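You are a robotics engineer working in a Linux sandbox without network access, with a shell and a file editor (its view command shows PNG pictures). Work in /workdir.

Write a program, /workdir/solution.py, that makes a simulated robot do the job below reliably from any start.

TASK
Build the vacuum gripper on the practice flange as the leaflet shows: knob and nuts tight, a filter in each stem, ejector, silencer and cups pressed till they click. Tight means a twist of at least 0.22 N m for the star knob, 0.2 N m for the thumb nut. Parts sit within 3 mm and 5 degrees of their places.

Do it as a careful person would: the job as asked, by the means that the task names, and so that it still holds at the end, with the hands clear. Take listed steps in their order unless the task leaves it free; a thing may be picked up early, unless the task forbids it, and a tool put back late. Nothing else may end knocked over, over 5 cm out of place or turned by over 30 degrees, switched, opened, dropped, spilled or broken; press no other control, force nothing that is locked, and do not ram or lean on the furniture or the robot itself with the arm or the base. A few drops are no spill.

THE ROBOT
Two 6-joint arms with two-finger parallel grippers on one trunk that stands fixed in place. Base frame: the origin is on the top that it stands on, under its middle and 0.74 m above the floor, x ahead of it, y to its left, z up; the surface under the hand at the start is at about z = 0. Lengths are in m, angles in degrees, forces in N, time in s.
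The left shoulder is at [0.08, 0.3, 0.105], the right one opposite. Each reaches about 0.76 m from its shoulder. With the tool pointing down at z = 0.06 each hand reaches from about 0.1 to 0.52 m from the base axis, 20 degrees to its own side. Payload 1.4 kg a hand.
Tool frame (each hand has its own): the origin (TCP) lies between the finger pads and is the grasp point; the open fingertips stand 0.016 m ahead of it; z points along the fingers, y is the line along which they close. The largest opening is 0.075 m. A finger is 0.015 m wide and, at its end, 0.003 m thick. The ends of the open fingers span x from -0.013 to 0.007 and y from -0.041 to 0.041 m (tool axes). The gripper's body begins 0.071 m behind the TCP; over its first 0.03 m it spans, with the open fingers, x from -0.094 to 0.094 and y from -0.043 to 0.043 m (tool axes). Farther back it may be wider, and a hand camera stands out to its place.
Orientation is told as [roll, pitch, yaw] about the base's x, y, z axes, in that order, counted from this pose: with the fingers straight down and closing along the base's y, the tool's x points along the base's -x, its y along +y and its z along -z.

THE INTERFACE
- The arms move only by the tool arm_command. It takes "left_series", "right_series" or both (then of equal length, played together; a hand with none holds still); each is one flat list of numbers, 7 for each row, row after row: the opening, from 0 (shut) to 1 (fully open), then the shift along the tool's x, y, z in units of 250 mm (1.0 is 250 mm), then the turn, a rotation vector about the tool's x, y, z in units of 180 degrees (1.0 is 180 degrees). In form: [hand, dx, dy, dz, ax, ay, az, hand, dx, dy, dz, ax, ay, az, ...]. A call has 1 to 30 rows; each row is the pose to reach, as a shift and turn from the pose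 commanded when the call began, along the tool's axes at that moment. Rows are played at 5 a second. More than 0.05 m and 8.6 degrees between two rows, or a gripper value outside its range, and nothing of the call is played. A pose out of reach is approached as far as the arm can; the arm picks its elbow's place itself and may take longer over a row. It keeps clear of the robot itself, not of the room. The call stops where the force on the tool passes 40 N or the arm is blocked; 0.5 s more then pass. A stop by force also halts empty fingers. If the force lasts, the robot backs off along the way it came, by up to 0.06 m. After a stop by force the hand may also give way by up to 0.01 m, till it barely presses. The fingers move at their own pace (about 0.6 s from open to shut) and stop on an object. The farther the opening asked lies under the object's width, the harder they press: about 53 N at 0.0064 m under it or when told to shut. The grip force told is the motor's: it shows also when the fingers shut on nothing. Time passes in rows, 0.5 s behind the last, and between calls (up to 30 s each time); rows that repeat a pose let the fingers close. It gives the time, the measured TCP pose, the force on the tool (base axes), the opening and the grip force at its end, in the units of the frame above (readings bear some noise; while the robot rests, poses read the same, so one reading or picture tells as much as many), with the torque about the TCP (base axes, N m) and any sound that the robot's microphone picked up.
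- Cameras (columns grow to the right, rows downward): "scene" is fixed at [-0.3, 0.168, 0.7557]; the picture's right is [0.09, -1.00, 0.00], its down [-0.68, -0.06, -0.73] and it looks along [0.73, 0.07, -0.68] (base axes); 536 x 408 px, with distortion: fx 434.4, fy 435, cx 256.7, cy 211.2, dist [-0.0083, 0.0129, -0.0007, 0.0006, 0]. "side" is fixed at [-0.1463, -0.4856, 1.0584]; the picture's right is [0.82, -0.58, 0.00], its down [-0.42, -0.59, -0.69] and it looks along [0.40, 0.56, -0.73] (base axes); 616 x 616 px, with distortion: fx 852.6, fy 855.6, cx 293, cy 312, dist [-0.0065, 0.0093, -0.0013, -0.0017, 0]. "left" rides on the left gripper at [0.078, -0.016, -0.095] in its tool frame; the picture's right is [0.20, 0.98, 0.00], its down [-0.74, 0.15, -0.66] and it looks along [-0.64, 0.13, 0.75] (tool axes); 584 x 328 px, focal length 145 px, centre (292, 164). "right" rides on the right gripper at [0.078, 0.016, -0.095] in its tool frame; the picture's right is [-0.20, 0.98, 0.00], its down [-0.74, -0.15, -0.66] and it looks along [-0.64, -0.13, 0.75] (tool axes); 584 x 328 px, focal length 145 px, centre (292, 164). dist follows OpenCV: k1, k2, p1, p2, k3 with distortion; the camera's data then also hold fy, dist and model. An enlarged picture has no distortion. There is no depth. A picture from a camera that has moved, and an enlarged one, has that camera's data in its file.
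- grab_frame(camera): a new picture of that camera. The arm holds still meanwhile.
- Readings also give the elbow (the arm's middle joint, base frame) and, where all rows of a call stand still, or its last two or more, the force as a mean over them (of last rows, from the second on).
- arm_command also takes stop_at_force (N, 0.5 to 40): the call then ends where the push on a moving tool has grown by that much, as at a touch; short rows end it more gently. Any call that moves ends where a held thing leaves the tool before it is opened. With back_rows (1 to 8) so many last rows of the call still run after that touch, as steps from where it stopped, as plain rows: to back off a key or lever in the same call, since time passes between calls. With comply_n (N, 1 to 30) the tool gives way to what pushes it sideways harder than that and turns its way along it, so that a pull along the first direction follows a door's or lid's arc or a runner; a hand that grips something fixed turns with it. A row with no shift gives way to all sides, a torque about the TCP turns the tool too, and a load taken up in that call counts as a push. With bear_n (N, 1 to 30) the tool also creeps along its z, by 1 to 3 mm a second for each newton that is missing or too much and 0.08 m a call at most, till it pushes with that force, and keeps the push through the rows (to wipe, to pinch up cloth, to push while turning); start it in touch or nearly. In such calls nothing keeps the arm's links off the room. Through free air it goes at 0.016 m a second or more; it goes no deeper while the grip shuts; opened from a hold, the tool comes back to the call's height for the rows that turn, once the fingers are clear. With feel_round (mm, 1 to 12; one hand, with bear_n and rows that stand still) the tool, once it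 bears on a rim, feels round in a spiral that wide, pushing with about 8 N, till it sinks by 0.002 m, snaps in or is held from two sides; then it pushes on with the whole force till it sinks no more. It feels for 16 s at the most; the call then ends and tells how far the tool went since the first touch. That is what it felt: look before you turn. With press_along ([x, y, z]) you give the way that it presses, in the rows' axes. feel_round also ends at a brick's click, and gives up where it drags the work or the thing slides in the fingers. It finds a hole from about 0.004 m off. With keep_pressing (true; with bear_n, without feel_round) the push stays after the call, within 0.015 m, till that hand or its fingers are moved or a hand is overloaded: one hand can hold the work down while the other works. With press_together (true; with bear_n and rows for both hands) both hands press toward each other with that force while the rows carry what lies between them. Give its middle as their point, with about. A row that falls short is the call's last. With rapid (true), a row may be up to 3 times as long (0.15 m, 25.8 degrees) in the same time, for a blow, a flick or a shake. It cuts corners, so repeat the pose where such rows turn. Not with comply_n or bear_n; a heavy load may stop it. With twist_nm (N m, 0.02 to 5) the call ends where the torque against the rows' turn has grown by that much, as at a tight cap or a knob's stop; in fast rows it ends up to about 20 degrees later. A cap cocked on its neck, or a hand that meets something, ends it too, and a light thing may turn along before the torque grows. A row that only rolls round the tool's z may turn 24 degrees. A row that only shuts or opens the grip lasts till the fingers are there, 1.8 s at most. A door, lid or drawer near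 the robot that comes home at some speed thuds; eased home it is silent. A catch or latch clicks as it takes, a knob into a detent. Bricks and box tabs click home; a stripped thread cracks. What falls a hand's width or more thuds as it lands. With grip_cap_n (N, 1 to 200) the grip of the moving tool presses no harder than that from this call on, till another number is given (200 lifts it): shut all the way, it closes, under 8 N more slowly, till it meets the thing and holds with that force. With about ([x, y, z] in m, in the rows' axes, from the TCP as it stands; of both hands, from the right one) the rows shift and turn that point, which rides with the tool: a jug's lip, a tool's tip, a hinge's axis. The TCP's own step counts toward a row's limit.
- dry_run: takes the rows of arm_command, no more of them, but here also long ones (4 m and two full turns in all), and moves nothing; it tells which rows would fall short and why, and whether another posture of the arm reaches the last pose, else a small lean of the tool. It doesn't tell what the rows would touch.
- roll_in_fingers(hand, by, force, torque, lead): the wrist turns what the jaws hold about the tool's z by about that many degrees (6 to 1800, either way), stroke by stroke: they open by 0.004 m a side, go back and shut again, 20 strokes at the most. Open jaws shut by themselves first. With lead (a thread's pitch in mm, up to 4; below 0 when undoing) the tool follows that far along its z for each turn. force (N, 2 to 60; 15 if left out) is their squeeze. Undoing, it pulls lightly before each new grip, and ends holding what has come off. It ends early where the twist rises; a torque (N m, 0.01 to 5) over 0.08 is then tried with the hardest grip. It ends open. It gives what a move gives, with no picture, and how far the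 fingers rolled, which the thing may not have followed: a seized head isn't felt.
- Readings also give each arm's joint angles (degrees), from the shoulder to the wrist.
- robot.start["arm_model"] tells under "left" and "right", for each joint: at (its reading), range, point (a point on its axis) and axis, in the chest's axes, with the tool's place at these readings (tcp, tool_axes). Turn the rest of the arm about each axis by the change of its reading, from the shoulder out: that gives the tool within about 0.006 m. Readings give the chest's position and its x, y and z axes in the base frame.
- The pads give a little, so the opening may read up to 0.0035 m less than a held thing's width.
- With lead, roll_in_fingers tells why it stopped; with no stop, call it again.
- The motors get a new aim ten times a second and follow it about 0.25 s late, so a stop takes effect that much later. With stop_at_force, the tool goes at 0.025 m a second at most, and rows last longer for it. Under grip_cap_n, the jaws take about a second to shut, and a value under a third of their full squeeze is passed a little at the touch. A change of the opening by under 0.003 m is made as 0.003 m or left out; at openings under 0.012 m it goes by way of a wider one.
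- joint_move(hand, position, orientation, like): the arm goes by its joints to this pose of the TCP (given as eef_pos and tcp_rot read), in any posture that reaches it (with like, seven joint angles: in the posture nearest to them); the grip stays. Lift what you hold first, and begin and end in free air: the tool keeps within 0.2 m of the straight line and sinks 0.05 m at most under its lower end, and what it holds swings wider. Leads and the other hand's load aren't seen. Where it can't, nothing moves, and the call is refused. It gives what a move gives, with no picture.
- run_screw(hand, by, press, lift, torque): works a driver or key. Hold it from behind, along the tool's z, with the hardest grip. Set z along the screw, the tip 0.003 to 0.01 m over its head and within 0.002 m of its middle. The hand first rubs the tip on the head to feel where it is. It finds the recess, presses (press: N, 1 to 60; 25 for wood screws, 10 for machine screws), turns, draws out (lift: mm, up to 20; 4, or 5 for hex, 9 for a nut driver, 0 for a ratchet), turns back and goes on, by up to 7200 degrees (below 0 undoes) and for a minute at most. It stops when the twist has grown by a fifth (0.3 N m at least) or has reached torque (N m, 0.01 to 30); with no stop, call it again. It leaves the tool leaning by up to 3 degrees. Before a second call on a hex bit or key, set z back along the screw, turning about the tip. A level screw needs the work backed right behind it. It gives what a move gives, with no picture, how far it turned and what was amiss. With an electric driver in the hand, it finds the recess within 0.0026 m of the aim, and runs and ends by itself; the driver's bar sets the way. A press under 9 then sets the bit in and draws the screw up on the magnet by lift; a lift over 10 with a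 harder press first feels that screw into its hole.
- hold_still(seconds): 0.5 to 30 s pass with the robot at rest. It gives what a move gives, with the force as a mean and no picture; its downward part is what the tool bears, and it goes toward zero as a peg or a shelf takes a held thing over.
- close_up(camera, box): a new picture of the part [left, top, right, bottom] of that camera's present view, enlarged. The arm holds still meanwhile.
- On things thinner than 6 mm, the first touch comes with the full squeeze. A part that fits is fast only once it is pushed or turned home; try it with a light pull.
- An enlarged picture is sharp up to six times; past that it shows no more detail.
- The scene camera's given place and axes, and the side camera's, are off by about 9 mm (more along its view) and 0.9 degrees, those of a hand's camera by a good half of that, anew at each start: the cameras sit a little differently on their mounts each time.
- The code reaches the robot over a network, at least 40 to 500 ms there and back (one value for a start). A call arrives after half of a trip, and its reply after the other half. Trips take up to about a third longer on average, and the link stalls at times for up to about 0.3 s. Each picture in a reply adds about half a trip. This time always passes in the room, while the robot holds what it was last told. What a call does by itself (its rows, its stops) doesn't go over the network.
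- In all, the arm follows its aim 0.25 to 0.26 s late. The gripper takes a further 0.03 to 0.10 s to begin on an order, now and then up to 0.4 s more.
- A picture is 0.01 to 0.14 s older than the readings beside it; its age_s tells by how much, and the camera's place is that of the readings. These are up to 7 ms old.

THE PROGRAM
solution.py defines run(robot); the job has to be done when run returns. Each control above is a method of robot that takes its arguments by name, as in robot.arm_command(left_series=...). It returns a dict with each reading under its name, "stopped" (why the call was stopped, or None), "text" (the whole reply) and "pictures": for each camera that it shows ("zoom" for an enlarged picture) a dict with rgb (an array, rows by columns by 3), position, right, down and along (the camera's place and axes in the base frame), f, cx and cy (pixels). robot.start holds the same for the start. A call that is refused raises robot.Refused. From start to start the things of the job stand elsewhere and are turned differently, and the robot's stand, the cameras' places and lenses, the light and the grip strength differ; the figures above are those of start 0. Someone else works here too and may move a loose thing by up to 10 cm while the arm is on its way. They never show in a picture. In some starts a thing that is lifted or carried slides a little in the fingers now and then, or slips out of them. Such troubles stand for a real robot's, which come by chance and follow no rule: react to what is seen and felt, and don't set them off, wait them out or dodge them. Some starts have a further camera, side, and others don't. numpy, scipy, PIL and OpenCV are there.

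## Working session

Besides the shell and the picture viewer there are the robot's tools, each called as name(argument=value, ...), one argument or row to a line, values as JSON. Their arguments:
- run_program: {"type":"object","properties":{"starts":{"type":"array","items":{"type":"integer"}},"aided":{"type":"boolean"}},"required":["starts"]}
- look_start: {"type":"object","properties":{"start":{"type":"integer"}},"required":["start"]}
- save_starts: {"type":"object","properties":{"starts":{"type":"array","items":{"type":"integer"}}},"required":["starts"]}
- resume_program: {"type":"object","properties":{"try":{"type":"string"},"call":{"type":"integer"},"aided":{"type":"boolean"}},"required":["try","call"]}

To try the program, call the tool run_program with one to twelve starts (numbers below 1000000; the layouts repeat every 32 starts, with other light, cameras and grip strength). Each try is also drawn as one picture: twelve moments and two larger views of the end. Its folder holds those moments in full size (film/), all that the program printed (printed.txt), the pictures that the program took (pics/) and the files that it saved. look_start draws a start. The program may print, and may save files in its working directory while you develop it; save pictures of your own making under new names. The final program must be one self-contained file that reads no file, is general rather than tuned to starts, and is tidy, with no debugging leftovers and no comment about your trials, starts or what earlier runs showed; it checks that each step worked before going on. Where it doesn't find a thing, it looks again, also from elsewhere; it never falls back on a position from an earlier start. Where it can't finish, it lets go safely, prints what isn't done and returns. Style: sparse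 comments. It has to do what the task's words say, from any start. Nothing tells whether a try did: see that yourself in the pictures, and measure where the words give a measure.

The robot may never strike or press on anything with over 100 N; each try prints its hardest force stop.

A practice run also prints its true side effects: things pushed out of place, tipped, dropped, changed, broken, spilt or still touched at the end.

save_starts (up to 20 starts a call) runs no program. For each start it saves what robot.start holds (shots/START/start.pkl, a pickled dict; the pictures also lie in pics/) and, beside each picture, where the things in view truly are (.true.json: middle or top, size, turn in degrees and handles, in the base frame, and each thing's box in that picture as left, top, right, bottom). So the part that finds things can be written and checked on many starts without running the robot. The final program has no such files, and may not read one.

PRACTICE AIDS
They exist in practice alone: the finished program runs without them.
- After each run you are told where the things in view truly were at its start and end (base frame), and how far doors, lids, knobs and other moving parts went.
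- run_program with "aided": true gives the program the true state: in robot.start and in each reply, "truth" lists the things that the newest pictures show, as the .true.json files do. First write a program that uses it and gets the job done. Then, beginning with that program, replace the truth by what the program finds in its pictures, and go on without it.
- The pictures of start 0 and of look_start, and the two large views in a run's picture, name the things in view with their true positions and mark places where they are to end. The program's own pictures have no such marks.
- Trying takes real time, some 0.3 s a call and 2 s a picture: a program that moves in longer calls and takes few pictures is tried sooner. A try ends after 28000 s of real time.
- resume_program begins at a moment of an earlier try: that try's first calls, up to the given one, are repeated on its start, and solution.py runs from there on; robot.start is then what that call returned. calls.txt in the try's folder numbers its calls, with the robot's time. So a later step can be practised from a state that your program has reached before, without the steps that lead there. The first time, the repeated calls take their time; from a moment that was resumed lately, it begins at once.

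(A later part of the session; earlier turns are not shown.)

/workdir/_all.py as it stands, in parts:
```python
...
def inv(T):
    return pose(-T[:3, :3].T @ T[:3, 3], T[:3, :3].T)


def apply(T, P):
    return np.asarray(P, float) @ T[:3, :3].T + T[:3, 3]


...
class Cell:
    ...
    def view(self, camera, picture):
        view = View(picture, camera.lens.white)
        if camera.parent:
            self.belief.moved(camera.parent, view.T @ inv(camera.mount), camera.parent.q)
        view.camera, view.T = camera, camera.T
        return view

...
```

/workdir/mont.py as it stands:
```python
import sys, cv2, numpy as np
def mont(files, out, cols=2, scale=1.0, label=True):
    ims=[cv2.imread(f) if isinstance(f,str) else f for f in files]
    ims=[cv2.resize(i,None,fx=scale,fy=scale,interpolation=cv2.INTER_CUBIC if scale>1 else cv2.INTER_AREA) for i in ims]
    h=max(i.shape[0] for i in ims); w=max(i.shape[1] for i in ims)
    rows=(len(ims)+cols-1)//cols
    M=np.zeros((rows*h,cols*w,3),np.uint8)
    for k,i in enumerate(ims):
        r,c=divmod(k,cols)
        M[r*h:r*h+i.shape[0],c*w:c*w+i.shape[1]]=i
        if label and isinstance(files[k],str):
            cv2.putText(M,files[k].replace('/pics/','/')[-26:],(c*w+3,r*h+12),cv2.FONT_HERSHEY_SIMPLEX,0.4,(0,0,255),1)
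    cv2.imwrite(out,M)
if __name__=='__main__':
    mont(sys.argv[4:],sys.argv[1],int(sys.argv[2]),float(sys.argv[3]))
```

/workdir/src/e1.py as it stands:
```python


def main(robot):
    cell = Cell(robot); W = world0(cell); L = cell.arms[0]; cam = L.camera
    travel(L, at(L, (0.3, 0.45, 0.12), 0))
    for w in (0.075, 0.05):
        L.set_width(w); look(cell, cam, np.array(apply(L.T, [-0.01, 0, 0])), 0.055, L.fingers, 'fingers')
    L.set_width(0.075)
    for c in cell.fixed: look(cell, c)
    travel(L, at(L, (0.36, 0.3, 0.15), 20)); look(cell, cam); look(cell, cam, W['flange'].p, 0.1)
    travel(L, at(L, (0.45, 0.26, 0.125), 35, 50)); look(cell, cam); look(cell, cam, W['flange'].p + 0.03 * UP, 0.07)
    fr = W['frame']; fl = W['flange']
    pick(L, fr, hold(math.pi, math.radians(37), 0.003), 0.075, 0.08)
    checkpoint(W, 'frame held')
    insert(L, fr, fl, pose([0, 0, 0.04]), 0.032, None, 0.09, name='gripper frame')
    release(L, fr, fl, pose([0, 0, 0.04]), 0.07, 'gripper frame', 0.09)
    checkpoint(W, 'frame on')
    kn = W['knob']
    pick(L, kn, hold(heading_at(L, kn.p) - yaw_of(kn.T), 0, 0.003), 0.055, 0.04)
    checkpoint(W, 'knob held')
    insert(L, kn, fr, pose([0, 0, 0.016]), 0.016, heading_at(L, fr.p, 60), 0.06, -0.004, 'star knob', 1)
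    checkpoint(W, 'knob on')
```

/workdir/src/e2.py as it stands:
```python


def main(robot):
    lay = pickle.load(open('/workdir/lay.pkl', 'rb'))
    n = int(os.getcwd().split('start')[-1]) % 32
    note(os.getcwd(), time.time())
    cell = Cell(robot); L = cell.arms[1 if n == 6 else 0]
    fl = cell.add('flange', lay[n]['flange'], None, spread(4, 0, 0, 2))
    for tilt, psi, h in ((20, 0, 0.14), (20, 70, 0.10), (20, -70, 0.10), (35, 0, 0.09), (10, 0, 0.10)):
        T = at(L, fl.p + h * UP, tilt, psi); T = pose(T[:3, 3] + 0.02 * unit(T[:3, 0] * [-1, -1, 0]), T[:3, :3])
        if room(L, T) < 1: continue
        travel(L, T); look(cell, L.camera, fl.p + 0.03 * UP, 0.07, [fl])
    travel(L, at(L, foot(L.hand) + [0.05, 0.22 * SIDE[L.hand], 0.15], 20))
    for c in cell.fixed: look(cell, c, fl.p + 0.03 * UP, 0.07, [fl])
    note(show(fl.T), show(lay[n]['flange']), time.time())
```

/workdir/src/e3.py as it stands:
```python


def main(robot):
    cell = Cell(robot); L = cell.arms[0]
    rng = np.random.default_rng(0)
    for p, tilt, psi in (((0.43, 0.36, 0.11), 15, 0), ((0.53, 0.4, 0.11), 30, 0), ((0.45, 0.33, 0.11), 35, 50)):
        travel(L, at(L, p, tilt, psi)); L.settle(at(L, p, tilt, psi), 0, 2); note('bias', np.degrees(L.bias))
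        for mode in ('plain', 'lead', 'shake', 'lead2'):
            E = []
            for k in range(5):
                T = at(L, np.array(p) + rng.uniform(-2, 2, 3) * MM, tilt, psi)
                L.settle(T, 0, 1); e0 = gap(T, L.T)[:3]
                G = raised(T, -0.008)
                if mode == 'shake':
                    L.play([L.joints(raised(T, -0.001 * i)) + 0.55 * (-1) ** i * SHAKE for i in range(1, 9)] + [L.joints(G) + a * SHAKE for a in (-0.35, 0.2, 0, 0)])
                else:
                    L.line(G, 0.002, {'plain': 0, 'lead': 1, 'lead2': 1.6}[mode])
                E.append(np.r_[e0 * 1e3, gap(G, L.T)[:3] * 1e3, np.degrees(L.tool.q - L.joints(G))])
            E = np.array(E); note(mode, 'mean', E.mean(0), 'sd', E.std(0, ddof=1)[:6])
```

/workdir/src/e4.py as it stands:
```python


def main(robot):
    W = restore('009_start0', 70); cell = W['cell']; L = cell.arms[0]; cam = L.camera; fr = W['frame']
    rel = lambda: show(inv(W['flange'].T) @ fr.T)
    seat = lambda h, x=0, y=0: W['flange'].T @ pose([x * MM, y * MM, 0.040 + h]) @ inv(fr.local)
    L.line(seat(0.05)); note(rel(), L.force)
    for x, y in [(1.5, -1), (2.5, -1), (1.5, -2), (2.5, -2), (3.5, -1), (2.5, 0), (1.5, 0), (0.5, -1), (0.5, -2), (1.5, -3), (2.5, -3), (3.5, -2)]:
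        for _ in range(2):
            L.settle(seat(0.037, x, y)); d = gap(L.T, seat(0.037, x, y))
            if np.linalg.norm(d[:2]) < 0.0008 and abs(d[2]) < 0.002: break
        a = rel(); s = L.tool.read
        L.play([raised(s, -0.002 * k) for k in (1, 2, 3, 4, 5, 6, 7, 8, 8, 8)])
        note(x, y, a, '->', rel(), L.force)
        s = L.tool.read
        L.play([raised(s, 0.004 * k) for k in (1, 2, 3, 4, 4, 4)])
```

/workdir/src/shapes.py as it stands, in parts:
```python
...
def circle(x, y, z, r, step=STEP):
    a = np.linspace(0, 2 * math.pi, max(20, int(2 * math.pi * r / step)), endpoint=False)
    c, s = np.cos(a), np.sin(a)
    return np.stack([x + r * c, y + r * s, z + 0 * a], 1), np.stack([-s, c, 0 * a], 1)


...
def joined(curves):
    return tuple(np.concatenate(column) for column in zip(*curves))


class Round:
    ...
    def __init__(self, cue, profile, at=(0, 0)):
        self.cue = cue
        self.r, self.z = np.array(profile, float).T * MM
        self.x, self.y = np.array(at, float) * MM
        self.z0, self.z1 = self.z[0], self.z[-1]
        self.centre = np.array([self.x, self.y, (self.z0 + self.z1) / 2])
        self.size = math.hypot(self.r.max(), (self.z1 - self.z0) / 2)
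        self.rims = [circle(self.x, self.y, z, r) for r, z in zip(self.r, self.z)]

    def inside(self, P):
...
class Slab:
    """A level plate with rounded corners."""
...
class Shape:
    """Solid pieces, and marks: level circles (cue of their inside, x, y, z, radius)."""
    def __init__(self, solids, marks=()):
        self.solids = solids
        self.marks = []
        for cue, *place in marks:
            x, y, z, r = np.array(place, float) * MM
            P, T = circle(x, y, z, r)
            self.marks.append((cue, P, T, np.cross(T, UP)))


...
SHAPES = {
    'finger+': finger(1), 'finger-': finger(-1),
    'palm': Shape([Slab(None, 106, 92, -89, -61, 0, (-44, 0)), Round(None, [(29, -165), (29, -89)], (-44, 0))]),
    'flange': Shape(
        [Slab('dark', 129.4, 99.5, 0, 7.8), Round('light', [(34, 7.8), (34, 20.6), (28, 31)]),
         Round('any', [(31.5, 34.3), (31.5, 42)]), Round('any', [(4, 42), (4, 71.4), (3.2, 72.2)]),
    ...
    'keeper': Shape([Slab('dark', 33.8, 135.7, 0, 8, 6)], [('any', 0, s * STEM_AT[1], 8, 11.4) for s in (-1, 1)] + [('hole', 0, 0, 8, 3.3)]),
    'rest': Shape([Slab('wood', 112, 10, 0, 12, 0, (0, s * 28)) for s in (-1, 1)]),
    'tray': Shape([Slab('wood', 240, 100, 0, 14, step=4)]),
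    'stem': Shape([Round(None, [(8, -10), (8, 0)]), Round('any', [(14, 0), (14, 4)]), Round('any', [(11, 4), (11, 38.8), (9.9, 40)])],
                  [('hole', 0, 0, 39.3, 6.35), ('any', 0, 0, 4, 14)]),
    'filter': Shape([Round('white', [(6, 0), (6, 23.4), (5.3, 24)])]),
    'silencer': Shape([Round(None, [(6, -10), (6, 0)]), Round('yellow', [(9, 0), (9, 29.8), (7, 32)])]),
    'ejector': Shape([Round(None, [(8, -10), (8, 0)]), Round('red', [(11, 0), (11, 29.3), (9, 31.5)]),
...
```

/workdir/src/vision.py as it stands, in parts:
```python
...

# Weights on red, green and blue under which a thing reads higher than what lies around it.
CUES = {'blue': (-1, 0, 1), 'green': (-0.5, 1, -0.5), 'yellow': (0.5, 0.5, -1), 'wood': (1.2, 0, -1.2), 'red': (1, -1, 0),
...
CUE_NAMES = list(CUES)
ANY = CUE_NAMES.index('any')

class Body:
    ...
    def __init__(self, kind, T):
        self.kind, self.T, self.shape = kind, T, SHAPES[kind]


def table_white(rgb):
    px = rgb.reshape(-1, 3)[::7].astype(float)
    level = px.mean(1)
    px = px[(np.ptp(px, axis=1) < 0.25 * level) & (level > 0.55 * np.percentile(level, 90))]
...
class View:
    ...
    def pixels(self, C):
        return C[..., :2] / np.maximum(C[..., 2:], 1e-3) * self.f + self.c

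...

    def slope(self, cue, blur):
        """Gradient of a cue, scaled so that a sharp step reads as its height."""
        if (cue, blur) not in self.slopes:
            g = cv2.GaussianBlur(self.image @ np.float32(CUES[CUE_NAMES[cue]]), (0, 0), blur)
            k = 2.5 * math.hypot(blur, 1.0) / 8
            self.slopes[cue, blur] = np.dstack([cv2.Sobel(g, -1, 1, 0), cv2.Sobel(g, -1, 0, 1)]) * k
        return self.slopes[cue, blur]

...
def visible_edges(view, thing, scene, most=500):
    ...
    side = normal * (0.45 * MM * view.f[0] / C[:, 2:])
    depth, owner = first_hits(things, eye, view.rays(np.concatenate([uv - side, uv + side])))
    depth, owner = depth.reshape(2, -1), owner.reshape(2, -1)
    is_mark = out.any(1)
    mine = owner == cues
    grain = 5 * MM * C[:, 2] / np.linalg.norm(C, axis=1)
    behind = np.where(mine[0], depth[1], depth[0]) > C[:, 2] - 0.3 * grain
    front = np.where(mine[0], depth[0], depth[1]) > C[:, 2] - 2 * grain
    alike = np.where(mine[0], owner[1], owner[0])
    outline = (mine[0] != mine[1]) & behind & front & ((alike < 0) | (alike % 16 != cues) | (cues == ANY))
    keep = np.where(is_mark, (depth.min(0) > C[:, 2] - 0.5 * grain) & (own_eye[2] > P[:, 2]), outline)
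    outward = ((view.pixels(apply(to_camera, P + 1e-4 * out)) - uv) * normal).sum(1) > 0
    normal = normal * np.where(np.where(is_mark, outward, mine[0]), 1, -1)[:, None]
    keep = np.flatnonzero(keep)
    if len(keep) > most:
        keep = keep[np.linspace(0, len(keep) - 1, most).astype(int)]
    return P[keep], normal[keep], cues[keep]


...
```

View /workdir/v/a.png

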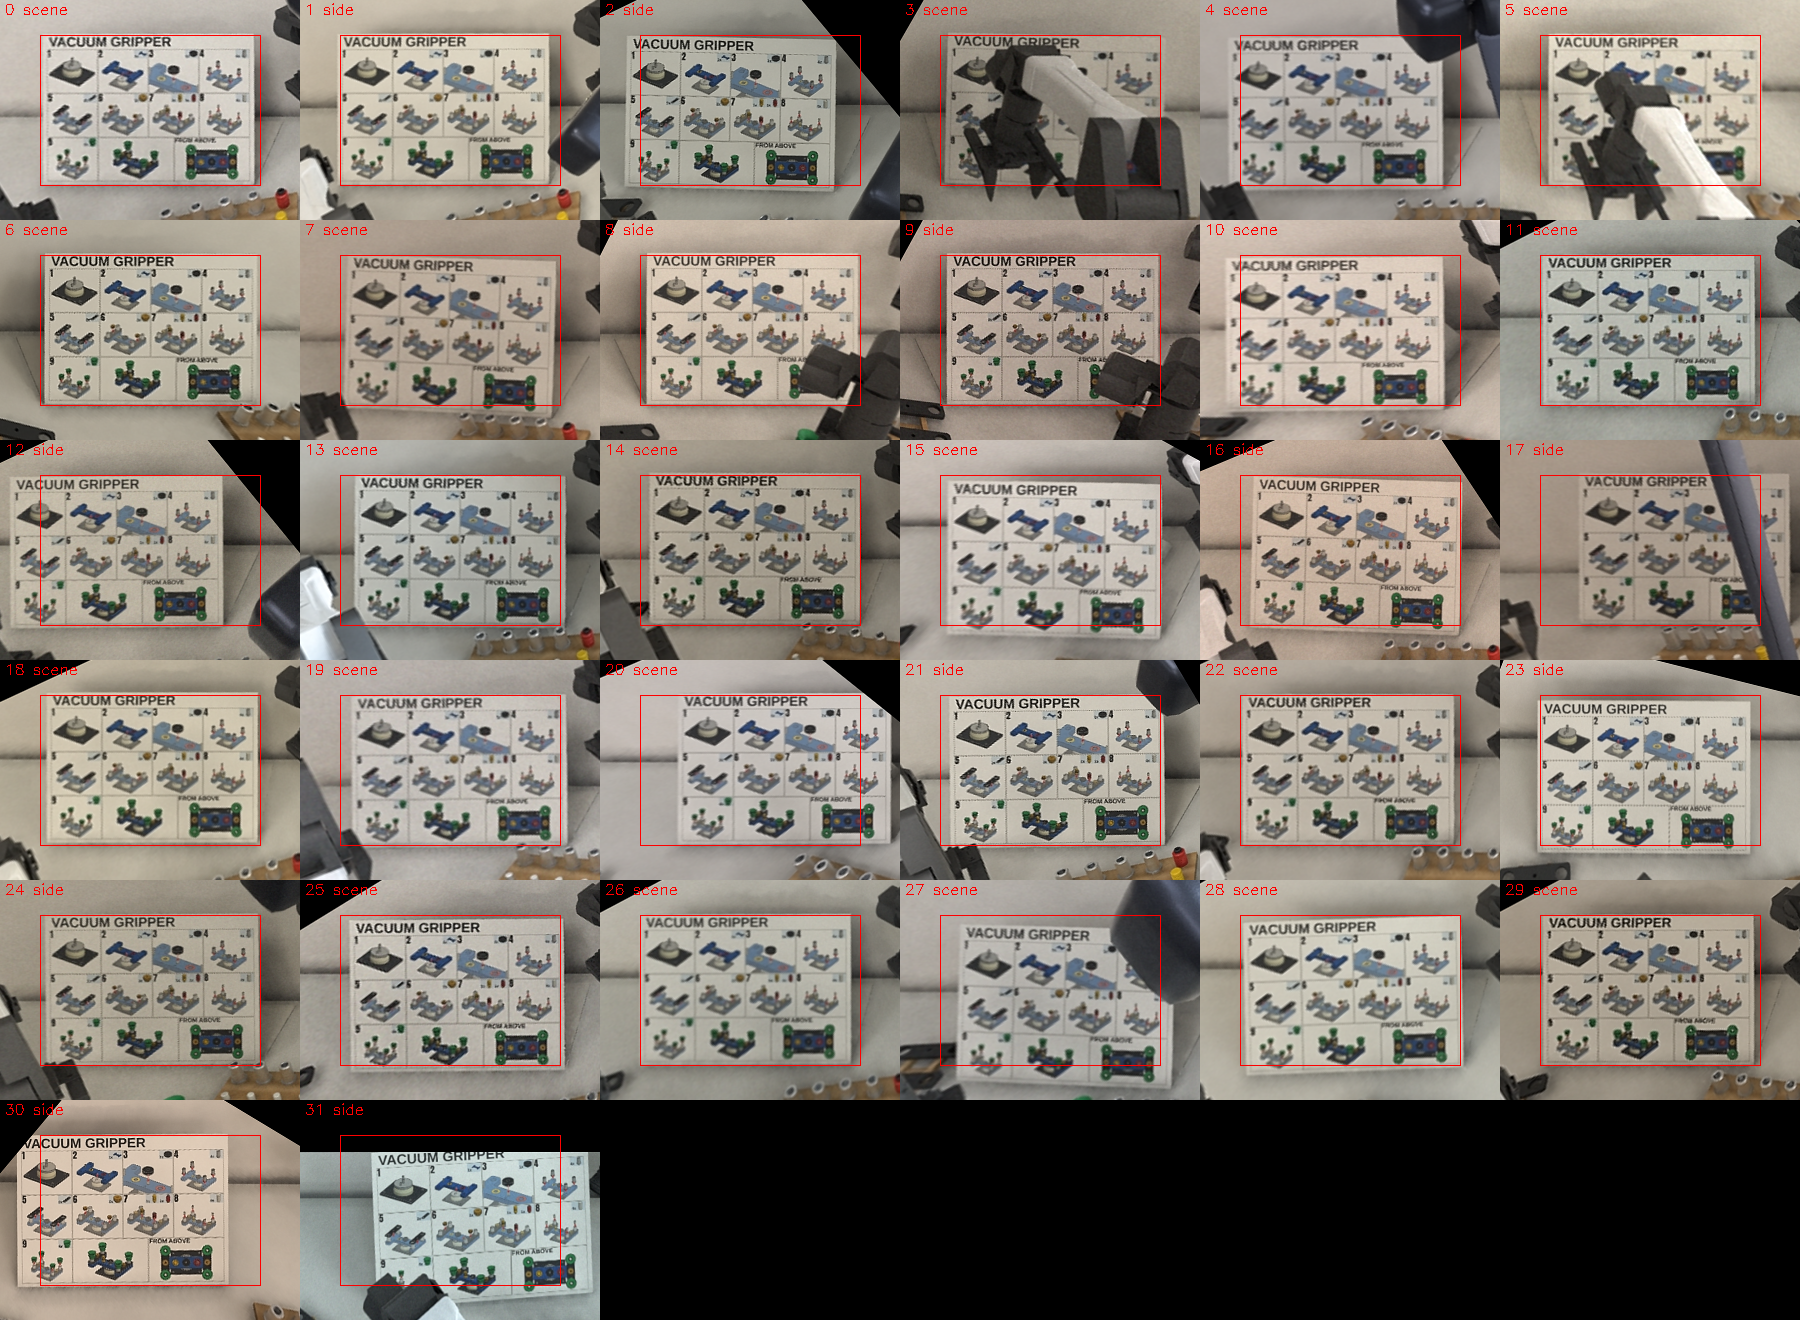

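```bash
cd /workdir && mkdir -p old/src1 && cp src/*.py old/src1/ && cd src && rm -f arm0.py dbg0.py e1.py e2.py e3.py e4.py t1.py t2.py t3.py x0.py && python3 - <<'E'
import re
s=open('shapes.py').read()
s=s.replace("""        self.size = math.hypot(self.r.max(), (self.z1 - self.z0) / 2)
        self.rims = [circle(self.x, self.y, z, r) for r, z in zip(self.r, self.z)]
""","""        self.corner = self.r.max()
        self.half = np.full(2, self.corner)
        self.size = math.hypot(self.corner, (self.z1 - self.z0) / 2)
        self.rims = [circle(self.x, self.y, z, r) for r, z in zip(self.r, self.z)]
        self.outline = joined(self.rims)
""")
s=s.replace("""        self.solids = solids
        self.marks = []
""","""        self.solids = solids
        self.bottom, self.top = min(s.z0 for s in solids), max(s.z1 for s in solids)
        self.points = np.vstack([s.outline[0][::5] for s in solids])
        self.radius = np.hypot(self.points[:, 0], self.points[:, 1]).max()
        self.marks = []
""")
s=s.replace("""    'rest': Shape([Slab('wood', 112, 10, 0, 12, 0, (0, s * 28)) for s in (-1, 1)]),
""","")
s=s.replace("""    'tray': Shape([Slab('wood', 240, 100, 0, 14, step=4)]),
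""","""    'tray': Shape([Slab('wood', 240, 100, 0, 14, step=4)]),
    'plinth': Shape([Slab(None, 74, 204, 0, 12, step=10)]),
    'leaflet': Shape([Slab(None, 580, 320, -150, 0, step=50)]),
    'wall': Shape([Slab(None, 3000, 200, 0, 1200, step=200)]),
""")
open('shapes.py','w').write(s)
s=open('vision.py').read()
old=s[s.index("    alike = np.where(mine[0], owner[1], owner[0])"):s.index("    keep = np.flatnonzero(keep)")]
new='''    beyond = np.where(mine[0], owner[1], owner[0])
    beyond = np.where(beyond < 0, 15, beyond % 16)
    outline = (mine[0] != mine[1]) & behind & front & ((beyond != cues) | (cues == ANY))
    keep = np.where(is_mark, (depth.min(0) > C[:, 2] - 0.5 * grain) & (own_eye[2] > P[:, 2]), outline)
    outward = ((view.pixels(apply(to_camera, P + 1e-4 * out)) - uv) * normal).sum(1) > 0
    borrow = ~is_mark & (cues == DARK) & (beyond < DARK)
    normal = normal * np.where(np.where(is_mark, outward, mine[0]) != borrow, 1, -1)[:, None]
    cues = np.where(borrow, beyond, cues)
'''
s=s.replace(old,new)
s=s.replace("ANY = CUE_NAMES.index('any')","DARK, ANY = CUE_NAMES.index('dark'), CUE_NAMES.index('any')")
s=s.replace("# Weights on red, green and blue under which a thing reads higher than what lies around it.","# Weights on red, green and blue under which a thing reads higher than what lies around it; the colours come first.")
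s=s.replace('''    def slope(self, cue, blur):''','''    def outlines(self, groups):
        """A mask of the convex outlines of groups of points."""
        mask, back = np.zeros((self.h, self.w), np.uint8), inv(self.T)
        for points in groups:
            C = apply(back, points)
            C = C[C[:, 2] > 0.02]
            if len(C) > 2:
                cv2.fillConvexPoly(mask, cv2.convexHull(np.clip(self.pixels(C), -3e4, 3e4).round().astype(np.int32)), 1)
        return mask > 0

    def slope(self, cue, blur):''')
s=s.replace('''        self.kind, self.T, self.shape = kind, T, SHAPES[kind]

''','''        self.kind, self.T, self.shape = kind, T, SHAPES[kind]

    def pieces(self):
        return [apply(self.T, s.outline[0]) for s in self.shape.solids]

''')
open('vision.py','w').write(s)
E
grep -n "def on_level" -A3 vision.py; grep -n "rest" *.py | head
```

```text
57:    def on_level(self, uv, z):
58-        d = self.rays(uv)
59-        return self.T[:3, 3] + d * ((z - self.T[2, 3]) / np.minimum(d[..., 2:], -1e-3))
60-
dbg.py:56:def restore(run, n):
kin.py:125:    """Degrees left to the nearest joint limit; negative when out of reach."""
shapes.py:134:# Each part's origin is the middle of the face that it rests on once built in.
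```

```bash
cd /workdir && for r in 035 033; do grep -v ' look ' runs/${r}_start0/notes.txt | cut -c1-140 | head -48; done; grep ' look ' runs/035_start0/notes.txt | cut -c1-150; grep -v ' look ' runs/029_start0/notes.txt | cut -c1-170 | head -40
```

```text
[492] tilt 25.0
[500] gap [1.   1.2  2.02] [0.  0.5 0. ]
[501] grabbed filter width 0.0104 force 53.1 [ 7.7  0.  30.3] [180.  -24.9 180. ]
[503] lifted [ 0.1  1.4 -0.6] 0.0104
[505] [ 8.4 -0.3 28.7] [ 179.6  -23.9 -180. ]
[513] try [ 0.1  1.4 15.5] [  0.2   0.1 133.6] -> [ 0.3 -0.3  1.1] [  0.3  -0.  133.6] [ 0.7  0.2 -0.3]
[514] [0.  0.5 0.9] [  0.   -0.2 133.6] [([0.549, 0.285, 0.098], -82.0, 1, [0.086, 0.11])]
[517] [ 0.1  0.1 27.8] [-0.1  0.1 -0. ] [([0.549, 0.285, 0.098], -81.0, 0, [0.086, 0.11])] None None
[517] checkpoint filter
[517] tilt 25.0
[525] gap [-0.06  0.19  0.51] [-0.2  0.7  0.1]
[526] grabbed cup width 0.0328 force 50.8 [ 6.   0.  26.5] [180.  -25.2 180. ]
[528] lifted [-0.3 -0.4 -0.8] 0.0328
[530] [ 6.6 -0.1 26.6] [-179.8  -26.2  180. ]
[530] checkpoint held
[538] try [ 0.7  1.9 28.4] [  0.   -0.4 133.3] -> [-0.6 -1.9 12.4] [  0.1  -0.3 133.6] [ 0.4 -0.4  0.7]
[539] push 8 [ 0.5 -0.7  8.9] [  0.2  -0.6 133.5] [ 0.2 -0.3 -1. ] [ 0.   -0.03  0.01]
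[540] push 2 [ 0.1 -0.8  4.6] [  0.1  -0.8 133.5] [-0.6 -1.1  0.8] [-0.02  0.02  0.02]
[541] push -4 [-0.1 -0.3  4. ] [  0.1  -1.  133.5] [-0.3  0.3  6.6] [0.01 0.16 0.  ]
[542] [-0.3  0.2  5.1] [  0.   -1.1 133.5] [([0.549, 0.286, 0.109], -120.0, 2, [0.09, 0.128])]
[542] checkpoint cup on
[543] press 3 None [ 1.  -2.6  4.6] [  0.2  -0.8 133.5] [ 0.5 -0.1  2.4] [-0.01  0.01 -0.03] 0.04 None
[544] press 6 None [ 1.8 -2.3  3. ] [  0.2  -0.5 133.4] [-0.4 -0.3  4.4] [ 0.03  0.02 -0.01] 0.04 None
[545] press 9 None [ 1.5 -3.   2.2] [  0.1  -0.3 133.4] [ 1.8 -0.1  9.8] [0.   0.05 0.02] 0.04 None
[546] press 12 None [ 2.3 -3.   0.6] [ -0.   -0.1 133.5] [ 0.7 -0.6 11.2] [-0.02  0.08  0.  ] 0.04 None
[547] press 15 None [ 3.7 -3.3 -0.8] [  0.    0.3 133.5] [ 1.3 -0.5 12.7] [ 0.01 -0.01 -0.01] 0.04 None
[548] press 18 None [ 3.  -4.4 -1.9] [  0.1   0.5 133.5] [ 1.8 -0.3 16. ] [-0.01 -0.03 -0.04] 0.04 None
[549] press 21 None [ 4.3 -5.  -4.8] [  0.    1.  133.5] [ 2.5 -0.1 20.5] [ 0.   -0.1   0.02] 0.04 None
[550] press 24 None [ 4.8 -4.8 -6.4] [  0.1   1.2 133.4] [ 1.4 -0.6 21.8] [-0.01 -0.01 -0.03] 0.04 snap
[551] [ 3.9 -5.3 -6.1] [  0.    1.1 133.5]
[552] [ 0.4 -2.4  5.1] [  0.1  -0.6 133.5] [-3.5 -0.2 -1.6]
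[556] released [ 0.2 -0.4  3.5] [0.3 0.1 0. ] [([0.548, 0.286, 0.108], -120.0, 0, [0.09, 0.125])]
[556] checkpoint cup
[439] try [-0.3  0.6 16.9] [ -0.1   0.1 123.7] -> [-0.7  0.5 -0.1] [ -0.1  -0.2 123.7] [0.6 0.2 0.8]
[440] push -6 [-0.4  1.1 -1.1] [ -0.1  -0.3 123.6] [0.7 0.3 5.8] [-0.01 -0.01  0.03]
[441] [-1.   1.4 -0.8] [ -0.1  -0.2 123.8] None
[442] press -10 None [-0.9  0.8 -1.3] [ -0.1  -0.4 123.7] [1.4 0.4 6.9] [ 0.02  0.   -0.02] []
[443] press -15 None [-0.6  1.3 -2.2] [  0.   -1.  123.6] [-1.5  0.9  8.2] [0.03 0.04 0.  ] []
[444] press -20 None [-0.4  1.5 -2.4] [  0.   -1.  123.6] [ 0.3  1.9 11.9] [0.04 0.1  0.01] []
[445] press -25 None [-1.   1.2 -3.3] [  0.   -1.8 123.7] [-0.6  0.5 15.2] [0.08 0.13 0.  ] []
[446] press -30 None [-0.6  1.4 -3.5] [  0.1  -2.3 123.6] [-1.2  0.8 14.8] [ 0.05  0.17 -0.05] []
[447] press -35 None [-1.7  0.7 -3.9] [  0.   -2.4 123.8] [-2.1  0.9 17.7] [0.01 0.18 0.  ] []
[448] press -40 None [-0.3  1.1 -5.2] [  0.   -2.8 123.7] [-1.3  0.6 19.4] [0.1  0.36 0.03] ['heard: snap']
[449] press -45 None [-1.1  0.9 -5.6] [  0.   -3.4 123.7] [-2.  -0.4 20.3] [ 0.08  0.42 -0.01] []
[450] press -50 None [-1.3  1.1 -6. ] [  0.   -3.4 123.7] [-2.9  0.6 23.2] [ 0.1   0.32 -0.01] []
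[451] press -55 None [-1.5  1.1 -6.7] [  0.   -3.8 123.8] [-3.   0.7 24.8] [0.11 0.34 0.  ] []
[452] press -60 None [-0.9  0.8 -8.8] [  0.   -3.8 123.7] [-5.2  1.9 27.2] [ 0.05  0.27 -0.01] []
[453] press -65 None [ -0.6   0.4 -11.7] [  0.   -3.7 123.7] [-4.4  0.2 27.8] [0.13 0.47 0.03] []
[454] press -70 None [ -0.4   0.5 -12.8] [  0.   -3.8 123.7] [-5.3  0.9 30.3] [0.08 0.35 0.03] []
[455] press -75 None [ -0.5   0.9 -13.3] [  0.   -4.3 123.7] [-5.8  0.9 31.1] [ 0.08  0.34 -0.03] []
[456] press -80 None [ -0.6   0.9 -13.7] [  0.   -4.5 123.7] [-6.8  1.4 33.8] [0.09 0.29 0.  ] []
[457] [ -0.6   1.6 -13.5] [ -0.1  -4.4 123.7]
[458] [-0.7 -0.2 -2. ] [  0.1   0.3 123.6] [-1.6  0.3 -2.8]
[462] released [-0.  -0.1 -0.4] [ 0.2 -0.1 -0. ] None
[462] checkpoint ej
[469] grabbed silencer width 0.0166 force 53.4 [ 2.5 -0.  29. ] [180. -10. 180.]
[470] press -5 None [0.3 1.  0.5] [  0.   -0.4 134. ] [0.2 0.  5.2] [0.   0.08 0.  ] []
[471] press -10 None [-0.5  0.2 -0.2] [ -0.   -1.  133.8] [ 0.6 -0.3  6.4] [0.01 0.06 0.01] []
[472] press -15 None [ 0.   0.7 -0.9] [ -0.   -1.1 133.8] [ 0.6 -0.5  9. ] [0.01 0.09 0.  ] []
[473] press -20 None [-0.6  0.5 -1.1] [ -0.   -1.3 133.8] [-0.6 -0.4 11.6] [ 0.01  0.11 -0.01] []
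[474] press -25 None [-0.   0.8 -1.5] [ -0.   -1.9 133.8] [-0.2 -0.2 13.2] [0.   0.12 0.  ] []
[475] press -30 None [-0.8  0.3 -2.1] [ -0.   -2.2 133.8] [-1.5 -1.  15.5] [-0.04  0.13 -0.01] []
[476] press -35 None [-0.5  0.5 -2.6] [  0.1  -2.6 133.8] [-1.4 -0.9 15.4] [-0.02  0.13 -0.01] []
[477] press -40 None [-0.3  0.6 -3.3] [  0.1  -3.1 133.8] [-2.1  0.4 17.7] [0.02 0.14 0.  ] []
[478] press -45 None [-0.7  0.3 -3.5] [  0.1  -3.1 133.8] [-2.1  0.3 18.2] [-0.02  0.16  0.02] []
[479] press -50 None [-0.1  1.1 -4.7] [  0.1  -3.5 133.7] [-3.   0.6 19.6] [ 0.04  0.36 -0.04] ['heard: snap']
[480] press -55 None [-1.   0.3 -5. ] [ -0.   -3.7 133.9] [-3.2 -0.7 22.9] [0.01 0.31 0.01] []
[481] press -60 None [-0.5  1.  -5.5] [  0.1  -4.  133.8] [-4.6 -0.4 23.8] [0.   0.33 0.  ] []
[482] press -65 None [-1.5  0.2 -6.3] [  0.1  -4.2 133.9] [-4.7  0.  26. ] [-0.02  0.3  -0.01] []
[483] press -70 None [-0.4  0.6 -7.5] [  0.1  -4.2 133.8] [-4.5 -0.7 27.5] [-0.01  0.41  0.  ] []
[484] press -75 None [ -0.9   0.2 -10.5] [  0.1  -4.5 133.9] [-4.7  0.3 26.9] [0.02 0.43 0.01] []
[485] press -80 None [ -0.3   0.5 -12.6] [  0.1  -4.7 133.8] [-5.9  0.4 27.3] [ 0.03  0.4  -0.02] []
[486] press -85 None [ -0.3   0.5 -13.5] [  0.1  -4.9 133.8] [-5.7  0.  30.6] [0.02 0.39 0.03] []
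[487] [ -0.7   0.8 -13. ] [  0.   -4.9 133.9]
[488] [-0.1  0.1 -0.7] [  0.    0.  133.8] [-1.5  0.5  1.1]
[492] released [-0.  -0.1 -0.4] [ 0.2 -0.2 -0. ] None
[492] checkpoint sil
[494] look  left [('tray', 1.0, 90), ('filter', 0.97, 40), ('filter', 1.0, 42), ('filter', 1.0, 41), ('filter', 1.0, 40)] x2 29.6
[496] look  left [('tray', 1.0, 21), ('filter', 0.96, 25), ('filter', 0.95, 41), ('filter', 0.89, 18)] x2 7.9
[500] look  left [('tray', 1.0, 16), ('filter', 0.53, 19), ('filter', 0.23, 39), ('filter', 0.0, 3)] x2 2.3
[502] look  left [('tray', 1.0, 15), ('filter', 0.67, 18), ('filter', 0.24, 21), ('filter', 0.0, 6)] x2 6.6
[505] look  left [('tray', 1.0, 32), ('filter', 1.0, 20), ('filter', 0.68, 44), ('filter', 0.94, 16)] x2 22.0
[507] look  left [('frame', 0.93, 57), ('keeper', 0.75, 106), ('stem', 0.46, 48), ('stem', 0.82, 99), ('filter', 0.26, 43)] x2 3.1
[510] look  left [('stem', 0.82, 78), ('filter', 0.2, 44)] x2 4.0
[514] look  left [('stem', 0.87, 68), ('filter', 0.11, 19)] x2 1.8
[517] look  left [('stem', 0.9, 71), ('filter', 0.45, 38)] x2 3.4
[519] look  left [('frame', 1.0, 23), ('flange', 1.0, 25), ('cup', 0.96, 76), ('cup', 0.91, 141), ('cup', 1.0, 65)] x2 7.7
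[521] look  left [('cup', 0.74, 117)] x2 16.2
[525] look  left [('cup', 0.57, 142), ('tray', 0.9, 10), ('filter', 0.0, 0), ('filter', 0.0, 0)] x2 2.9
[527] look  left [('cup', 0.15, 75), ('tray', 0.89, 19), ('filter', 0.0, 0), ('filter', 0.0, 0)] x2 2.3
[530] look  left [('cup', 0.1, 68), ('tray', 0.81, 68), ('filter', 0.89, 37), ('filter', 0.0, 0), ('stem', 0.0, 0)] x2 14.1
[532] look  left [('frame', 0.92, 61), ('keeper', 0.71, 114), ('cup', 0.25, 92), ('stem', 0.49, 74), ('stem', 0.67, 73)] x2 3.2
[535] look  left [('cup', 0.62, 151), ('stem', 0.9, 71), ('filter', 0.75, 8)] x2 8.9
[542] look  left [('frame', 0.97, 33), ('keeper', 0.84, 62), ('cup', 0.6, 149), ('stem', 0.95, 19), ('filter', 0.0, 0)] x2 2.7
[551] look  left [('frame', 0.04, 48), ('keeper', 0.03, 77), ('cup', 0.61, 151), ('stem', 0.0, 0), ('filter', 0.0, 0)] x2 1.7
[556] look  left [('frame', 0.97, 64), ('keeper', 0.6, 124), ('cup', 0.95, 153), ('stem', 0.58, 38), ('stem', 1.0, 13)] x2 7.7
[275] gap [-1.1  -2.42  1.89] [ 1.  -0.2 -1.3]
[276] grabbed keeper width 0.0328 force 53.3 [ 2.9 -0.  16.5] [156.   0. -90.]
[278] lifted [ 0.1 -0.4 -0.8] 0.0328
[280] [ 3.4  0.  16.7] [156.    0.1 -89.5]
[280] checkpoint keeper held
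[288] try [ 0.1  0.9 42.7] [-0.1 -0.1 -0. ] -> [-0.2 -0.3 24.4] [0. 0. 0.] [0.4 0.8 1.4]
[289] push 20 [ 0.7  0.1 16. ] [-0.1  0.   0. ] [ 1.  -0.1 -0.1] [0.02 0.   0.03]
[290] push 14 [ 0.6 -0.2  9.7] [-0.1  0.   0. ] [ 0.   0.5 -0.1] [0. 0. 0.]
[291] push 8 [ 0.2 -0.4  5.6] [0.  0.1 0.1] [ 0.6 -0.1  0. ] [-0.03  0.    0.02]
[292] push 2 [ 0.3 -0.3 -0.6] [ 0.   0.1 -0. ] [ 0.4 -0.4  0.5] [0.05 0.1  0.04]
[293] push -4 [ 0.3 -0.3 -1. ] [ 0.   0.2 -0. ] [-0.3  0.4  1.3] [ 0.1   0.14 -0.03]
[294] [ 0.1  1.5 -0.4] [ 0.3  0.1 -0.1] [([0.513, 0.321, 0.066], -135.0, 0, [0.062, 0.071])]
[298] released [-0.   0.4 -0.1] [-0.1 -0.2  0.2] [([0.513, 0.32, 0.066], -135.0, 0, [0.062, 0.07])]
[298] checkpoint keeper on
[298] tilt 46
[303] tilt 57
[308] gap [-0.74  0.13 -0.62] [  0.21  61.22  51.01   5.82   2.95 -58.3 ]
[309] gap [-2.53  0.1  -3.17] [-0.5 -0.5  1.3] [([0.513, 0.32, 0.066], -135.0, 0), ([0.804, 0.385, 0.025], -45.0, 15)]
[311] checkpoint hooked
[313] drag None [754.39 361.4    4.  ] [757.58 360.3    3.91] [ 0.7 -0.3 -0.2] [([0.513, 0.32, 0.066], -135.0, 0), ([0.795, 0.373, 0.02], -63.0, 12)]
[314] drag None [736.93 371.14   0.5 ] [741.04 368.74   3.76] [ 0.9 -0.4  0.6] [([0.513, 0.32, 0.066], -135.0, 0), ([0.781, 0.379, 0.018], -66.0, 10)]
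[316] drag None [719.46 380.88   0.5 ] [724.65 378.45   3.44] [-1.3 -0.4  1. ] [([0.513, 0.32, 0.066], -135.0, 0), ([0.768, 0.381, 0.017], -75.0, 10)]
[318] drag None [701.99 390.62   0.5 ] [708.52 388.79   3.72] [ 1.7 -0.8  1.2] [([0.513, 0.32, 0.066], -135.0, 0), ([0.754, 0.383, 0.015], -85.0, 10)]
[319] drag None [684.52 400.36   0.5 ] [693.43 397.49   3.6 ] [ 1.2 -2.   0.5] [([0.513, 0.32, 0.066], -135.0, 0), ([0.74, 0.387, 0.014], -89.0, 9)]
[321] drag None [667.06 410.1    0.5 ] [677.65 407.89   3.56] [ 1.2 -0.8  0.1] [([0.513, 0.32, 0.066], -135.0, 0), ([0.725, 0.391, 0.013], -96.0, 9)]
[323] drag None [649.59 419.85   0.5 ] [661.2  416.96   3.7 ] [ 2.2 -1.   1.4] [([0.513, 0.32, 0.066], -135.0, 0), ([0.708, 0.396, 0.012], -100.0, 8)]
[324] drag None [632.12 429.59   0.5 ] [643.72 428.4    3.58] [ 0.5 -1.8  0. ] [([0.513, 0.32, 0.066], -135.0, 0), ([0.69, 0.403, 0.011], -106.0, 7)]
[326] drag None [614.65 439.33   0.5 ] [624.17 439.13   3.48] [ 0.7 -1.   1.1] [([0.513, 0.32, 0.066], -135.0, 0), ([0.673, 0.411, 0.004], -111.0, 0)]
[328] drag None [597.19 449.07   0.5 ] [606.47 450.67   3.25] [1.3 0.4 0.5] [([0.513, 0.32, 0.066], -135.0, 0), ([0.655, 0.423, 0.004], -110.0, 0)]
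[329] drag None [579.72 458.81   0.5 ] [588.84 461.25   3.24] [0.3 0.2 0.6] [([0.513, 0.32, 0.066], -135.0, 0), ([0.638, 0.434, 0.004], -111.0, 0)]
[331] drag None [562.25 468.55   0.5 ] [571.79 470.83   3.48] [ 1.2 -0.2  0.5] [([0.513, 0.32, 0.066], -135.0, 0), ([0.621, 0.442, 0.004], -111.0, 0)]
[333] drag None [544.79 478.29   0.5 ] [555.28 482.14   3.12] [ 0.9 -0.4  0.7] [([0.513, 0.32, 0.066], -135.0, 0), ([0.604, 0.453, 0.004], -111.0, 0)]
[334] drag None [527.32 488.03   0.5 ] [538.83 490.98   2.92] [ 1.7 -0.4  1.4] [([0.513, 0.32, 0.066], -135.0, 0), ([0.588, 0.461, 0.004], -111.0, 0)]
[336] drag None [509.85 497.78   0.5 ] [522.55 500.77   2.85] [-0.3 -0.4  0.6] [([0.513, 0.32, 0.066], -135.0, 0), ([0.572, 0.47, 0.004], -111.0, 0)]
[338] drag None [492.38 507.52   0.5 ] [507.84 509.26   2.72] [ 0.7 -0.6  0.8] [([0.513, 0.32, 0.066], -135.0, 0), ([0.557, 0.479, 0.004], -111.0, 0)]
[339] drag None [474.92 517.26   0.5 ] [489.79 518.32   2.72] [1.  0.1 1.2] [([0.513, 0.32, 0.066], -135.0, 0), ([0.54, 0.488, 0.004], -110.0, 0)]
[341] drag None [470.  520.    0.5] [480.58 522.41   2.2 ] [ 0.4 -1.7  2. ] [([0.513, 0.32, 0.066], -135.0, 0), ([0.531, 0.492, 0.004], -110.0, 0)]
[342] checkpoint dragged
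[351] gap [ 0.11 -1.89  1.71] [ 0.  -0.6  0.2]
[352] grabbed keeper width 0.0328 force 53.5 [-0.4 -0.  18.7] [156.4   0.  -90. ]
```

```bash
cd /workdir && rm -f v/*.png && python3 mont.py v/a.png 2 1.0 $(for n in 0500 0505 0510 0517 0530 0535; do echo runs/035_start0/fits/${n}_0.jpg; done)
```

```text
(no output)
```

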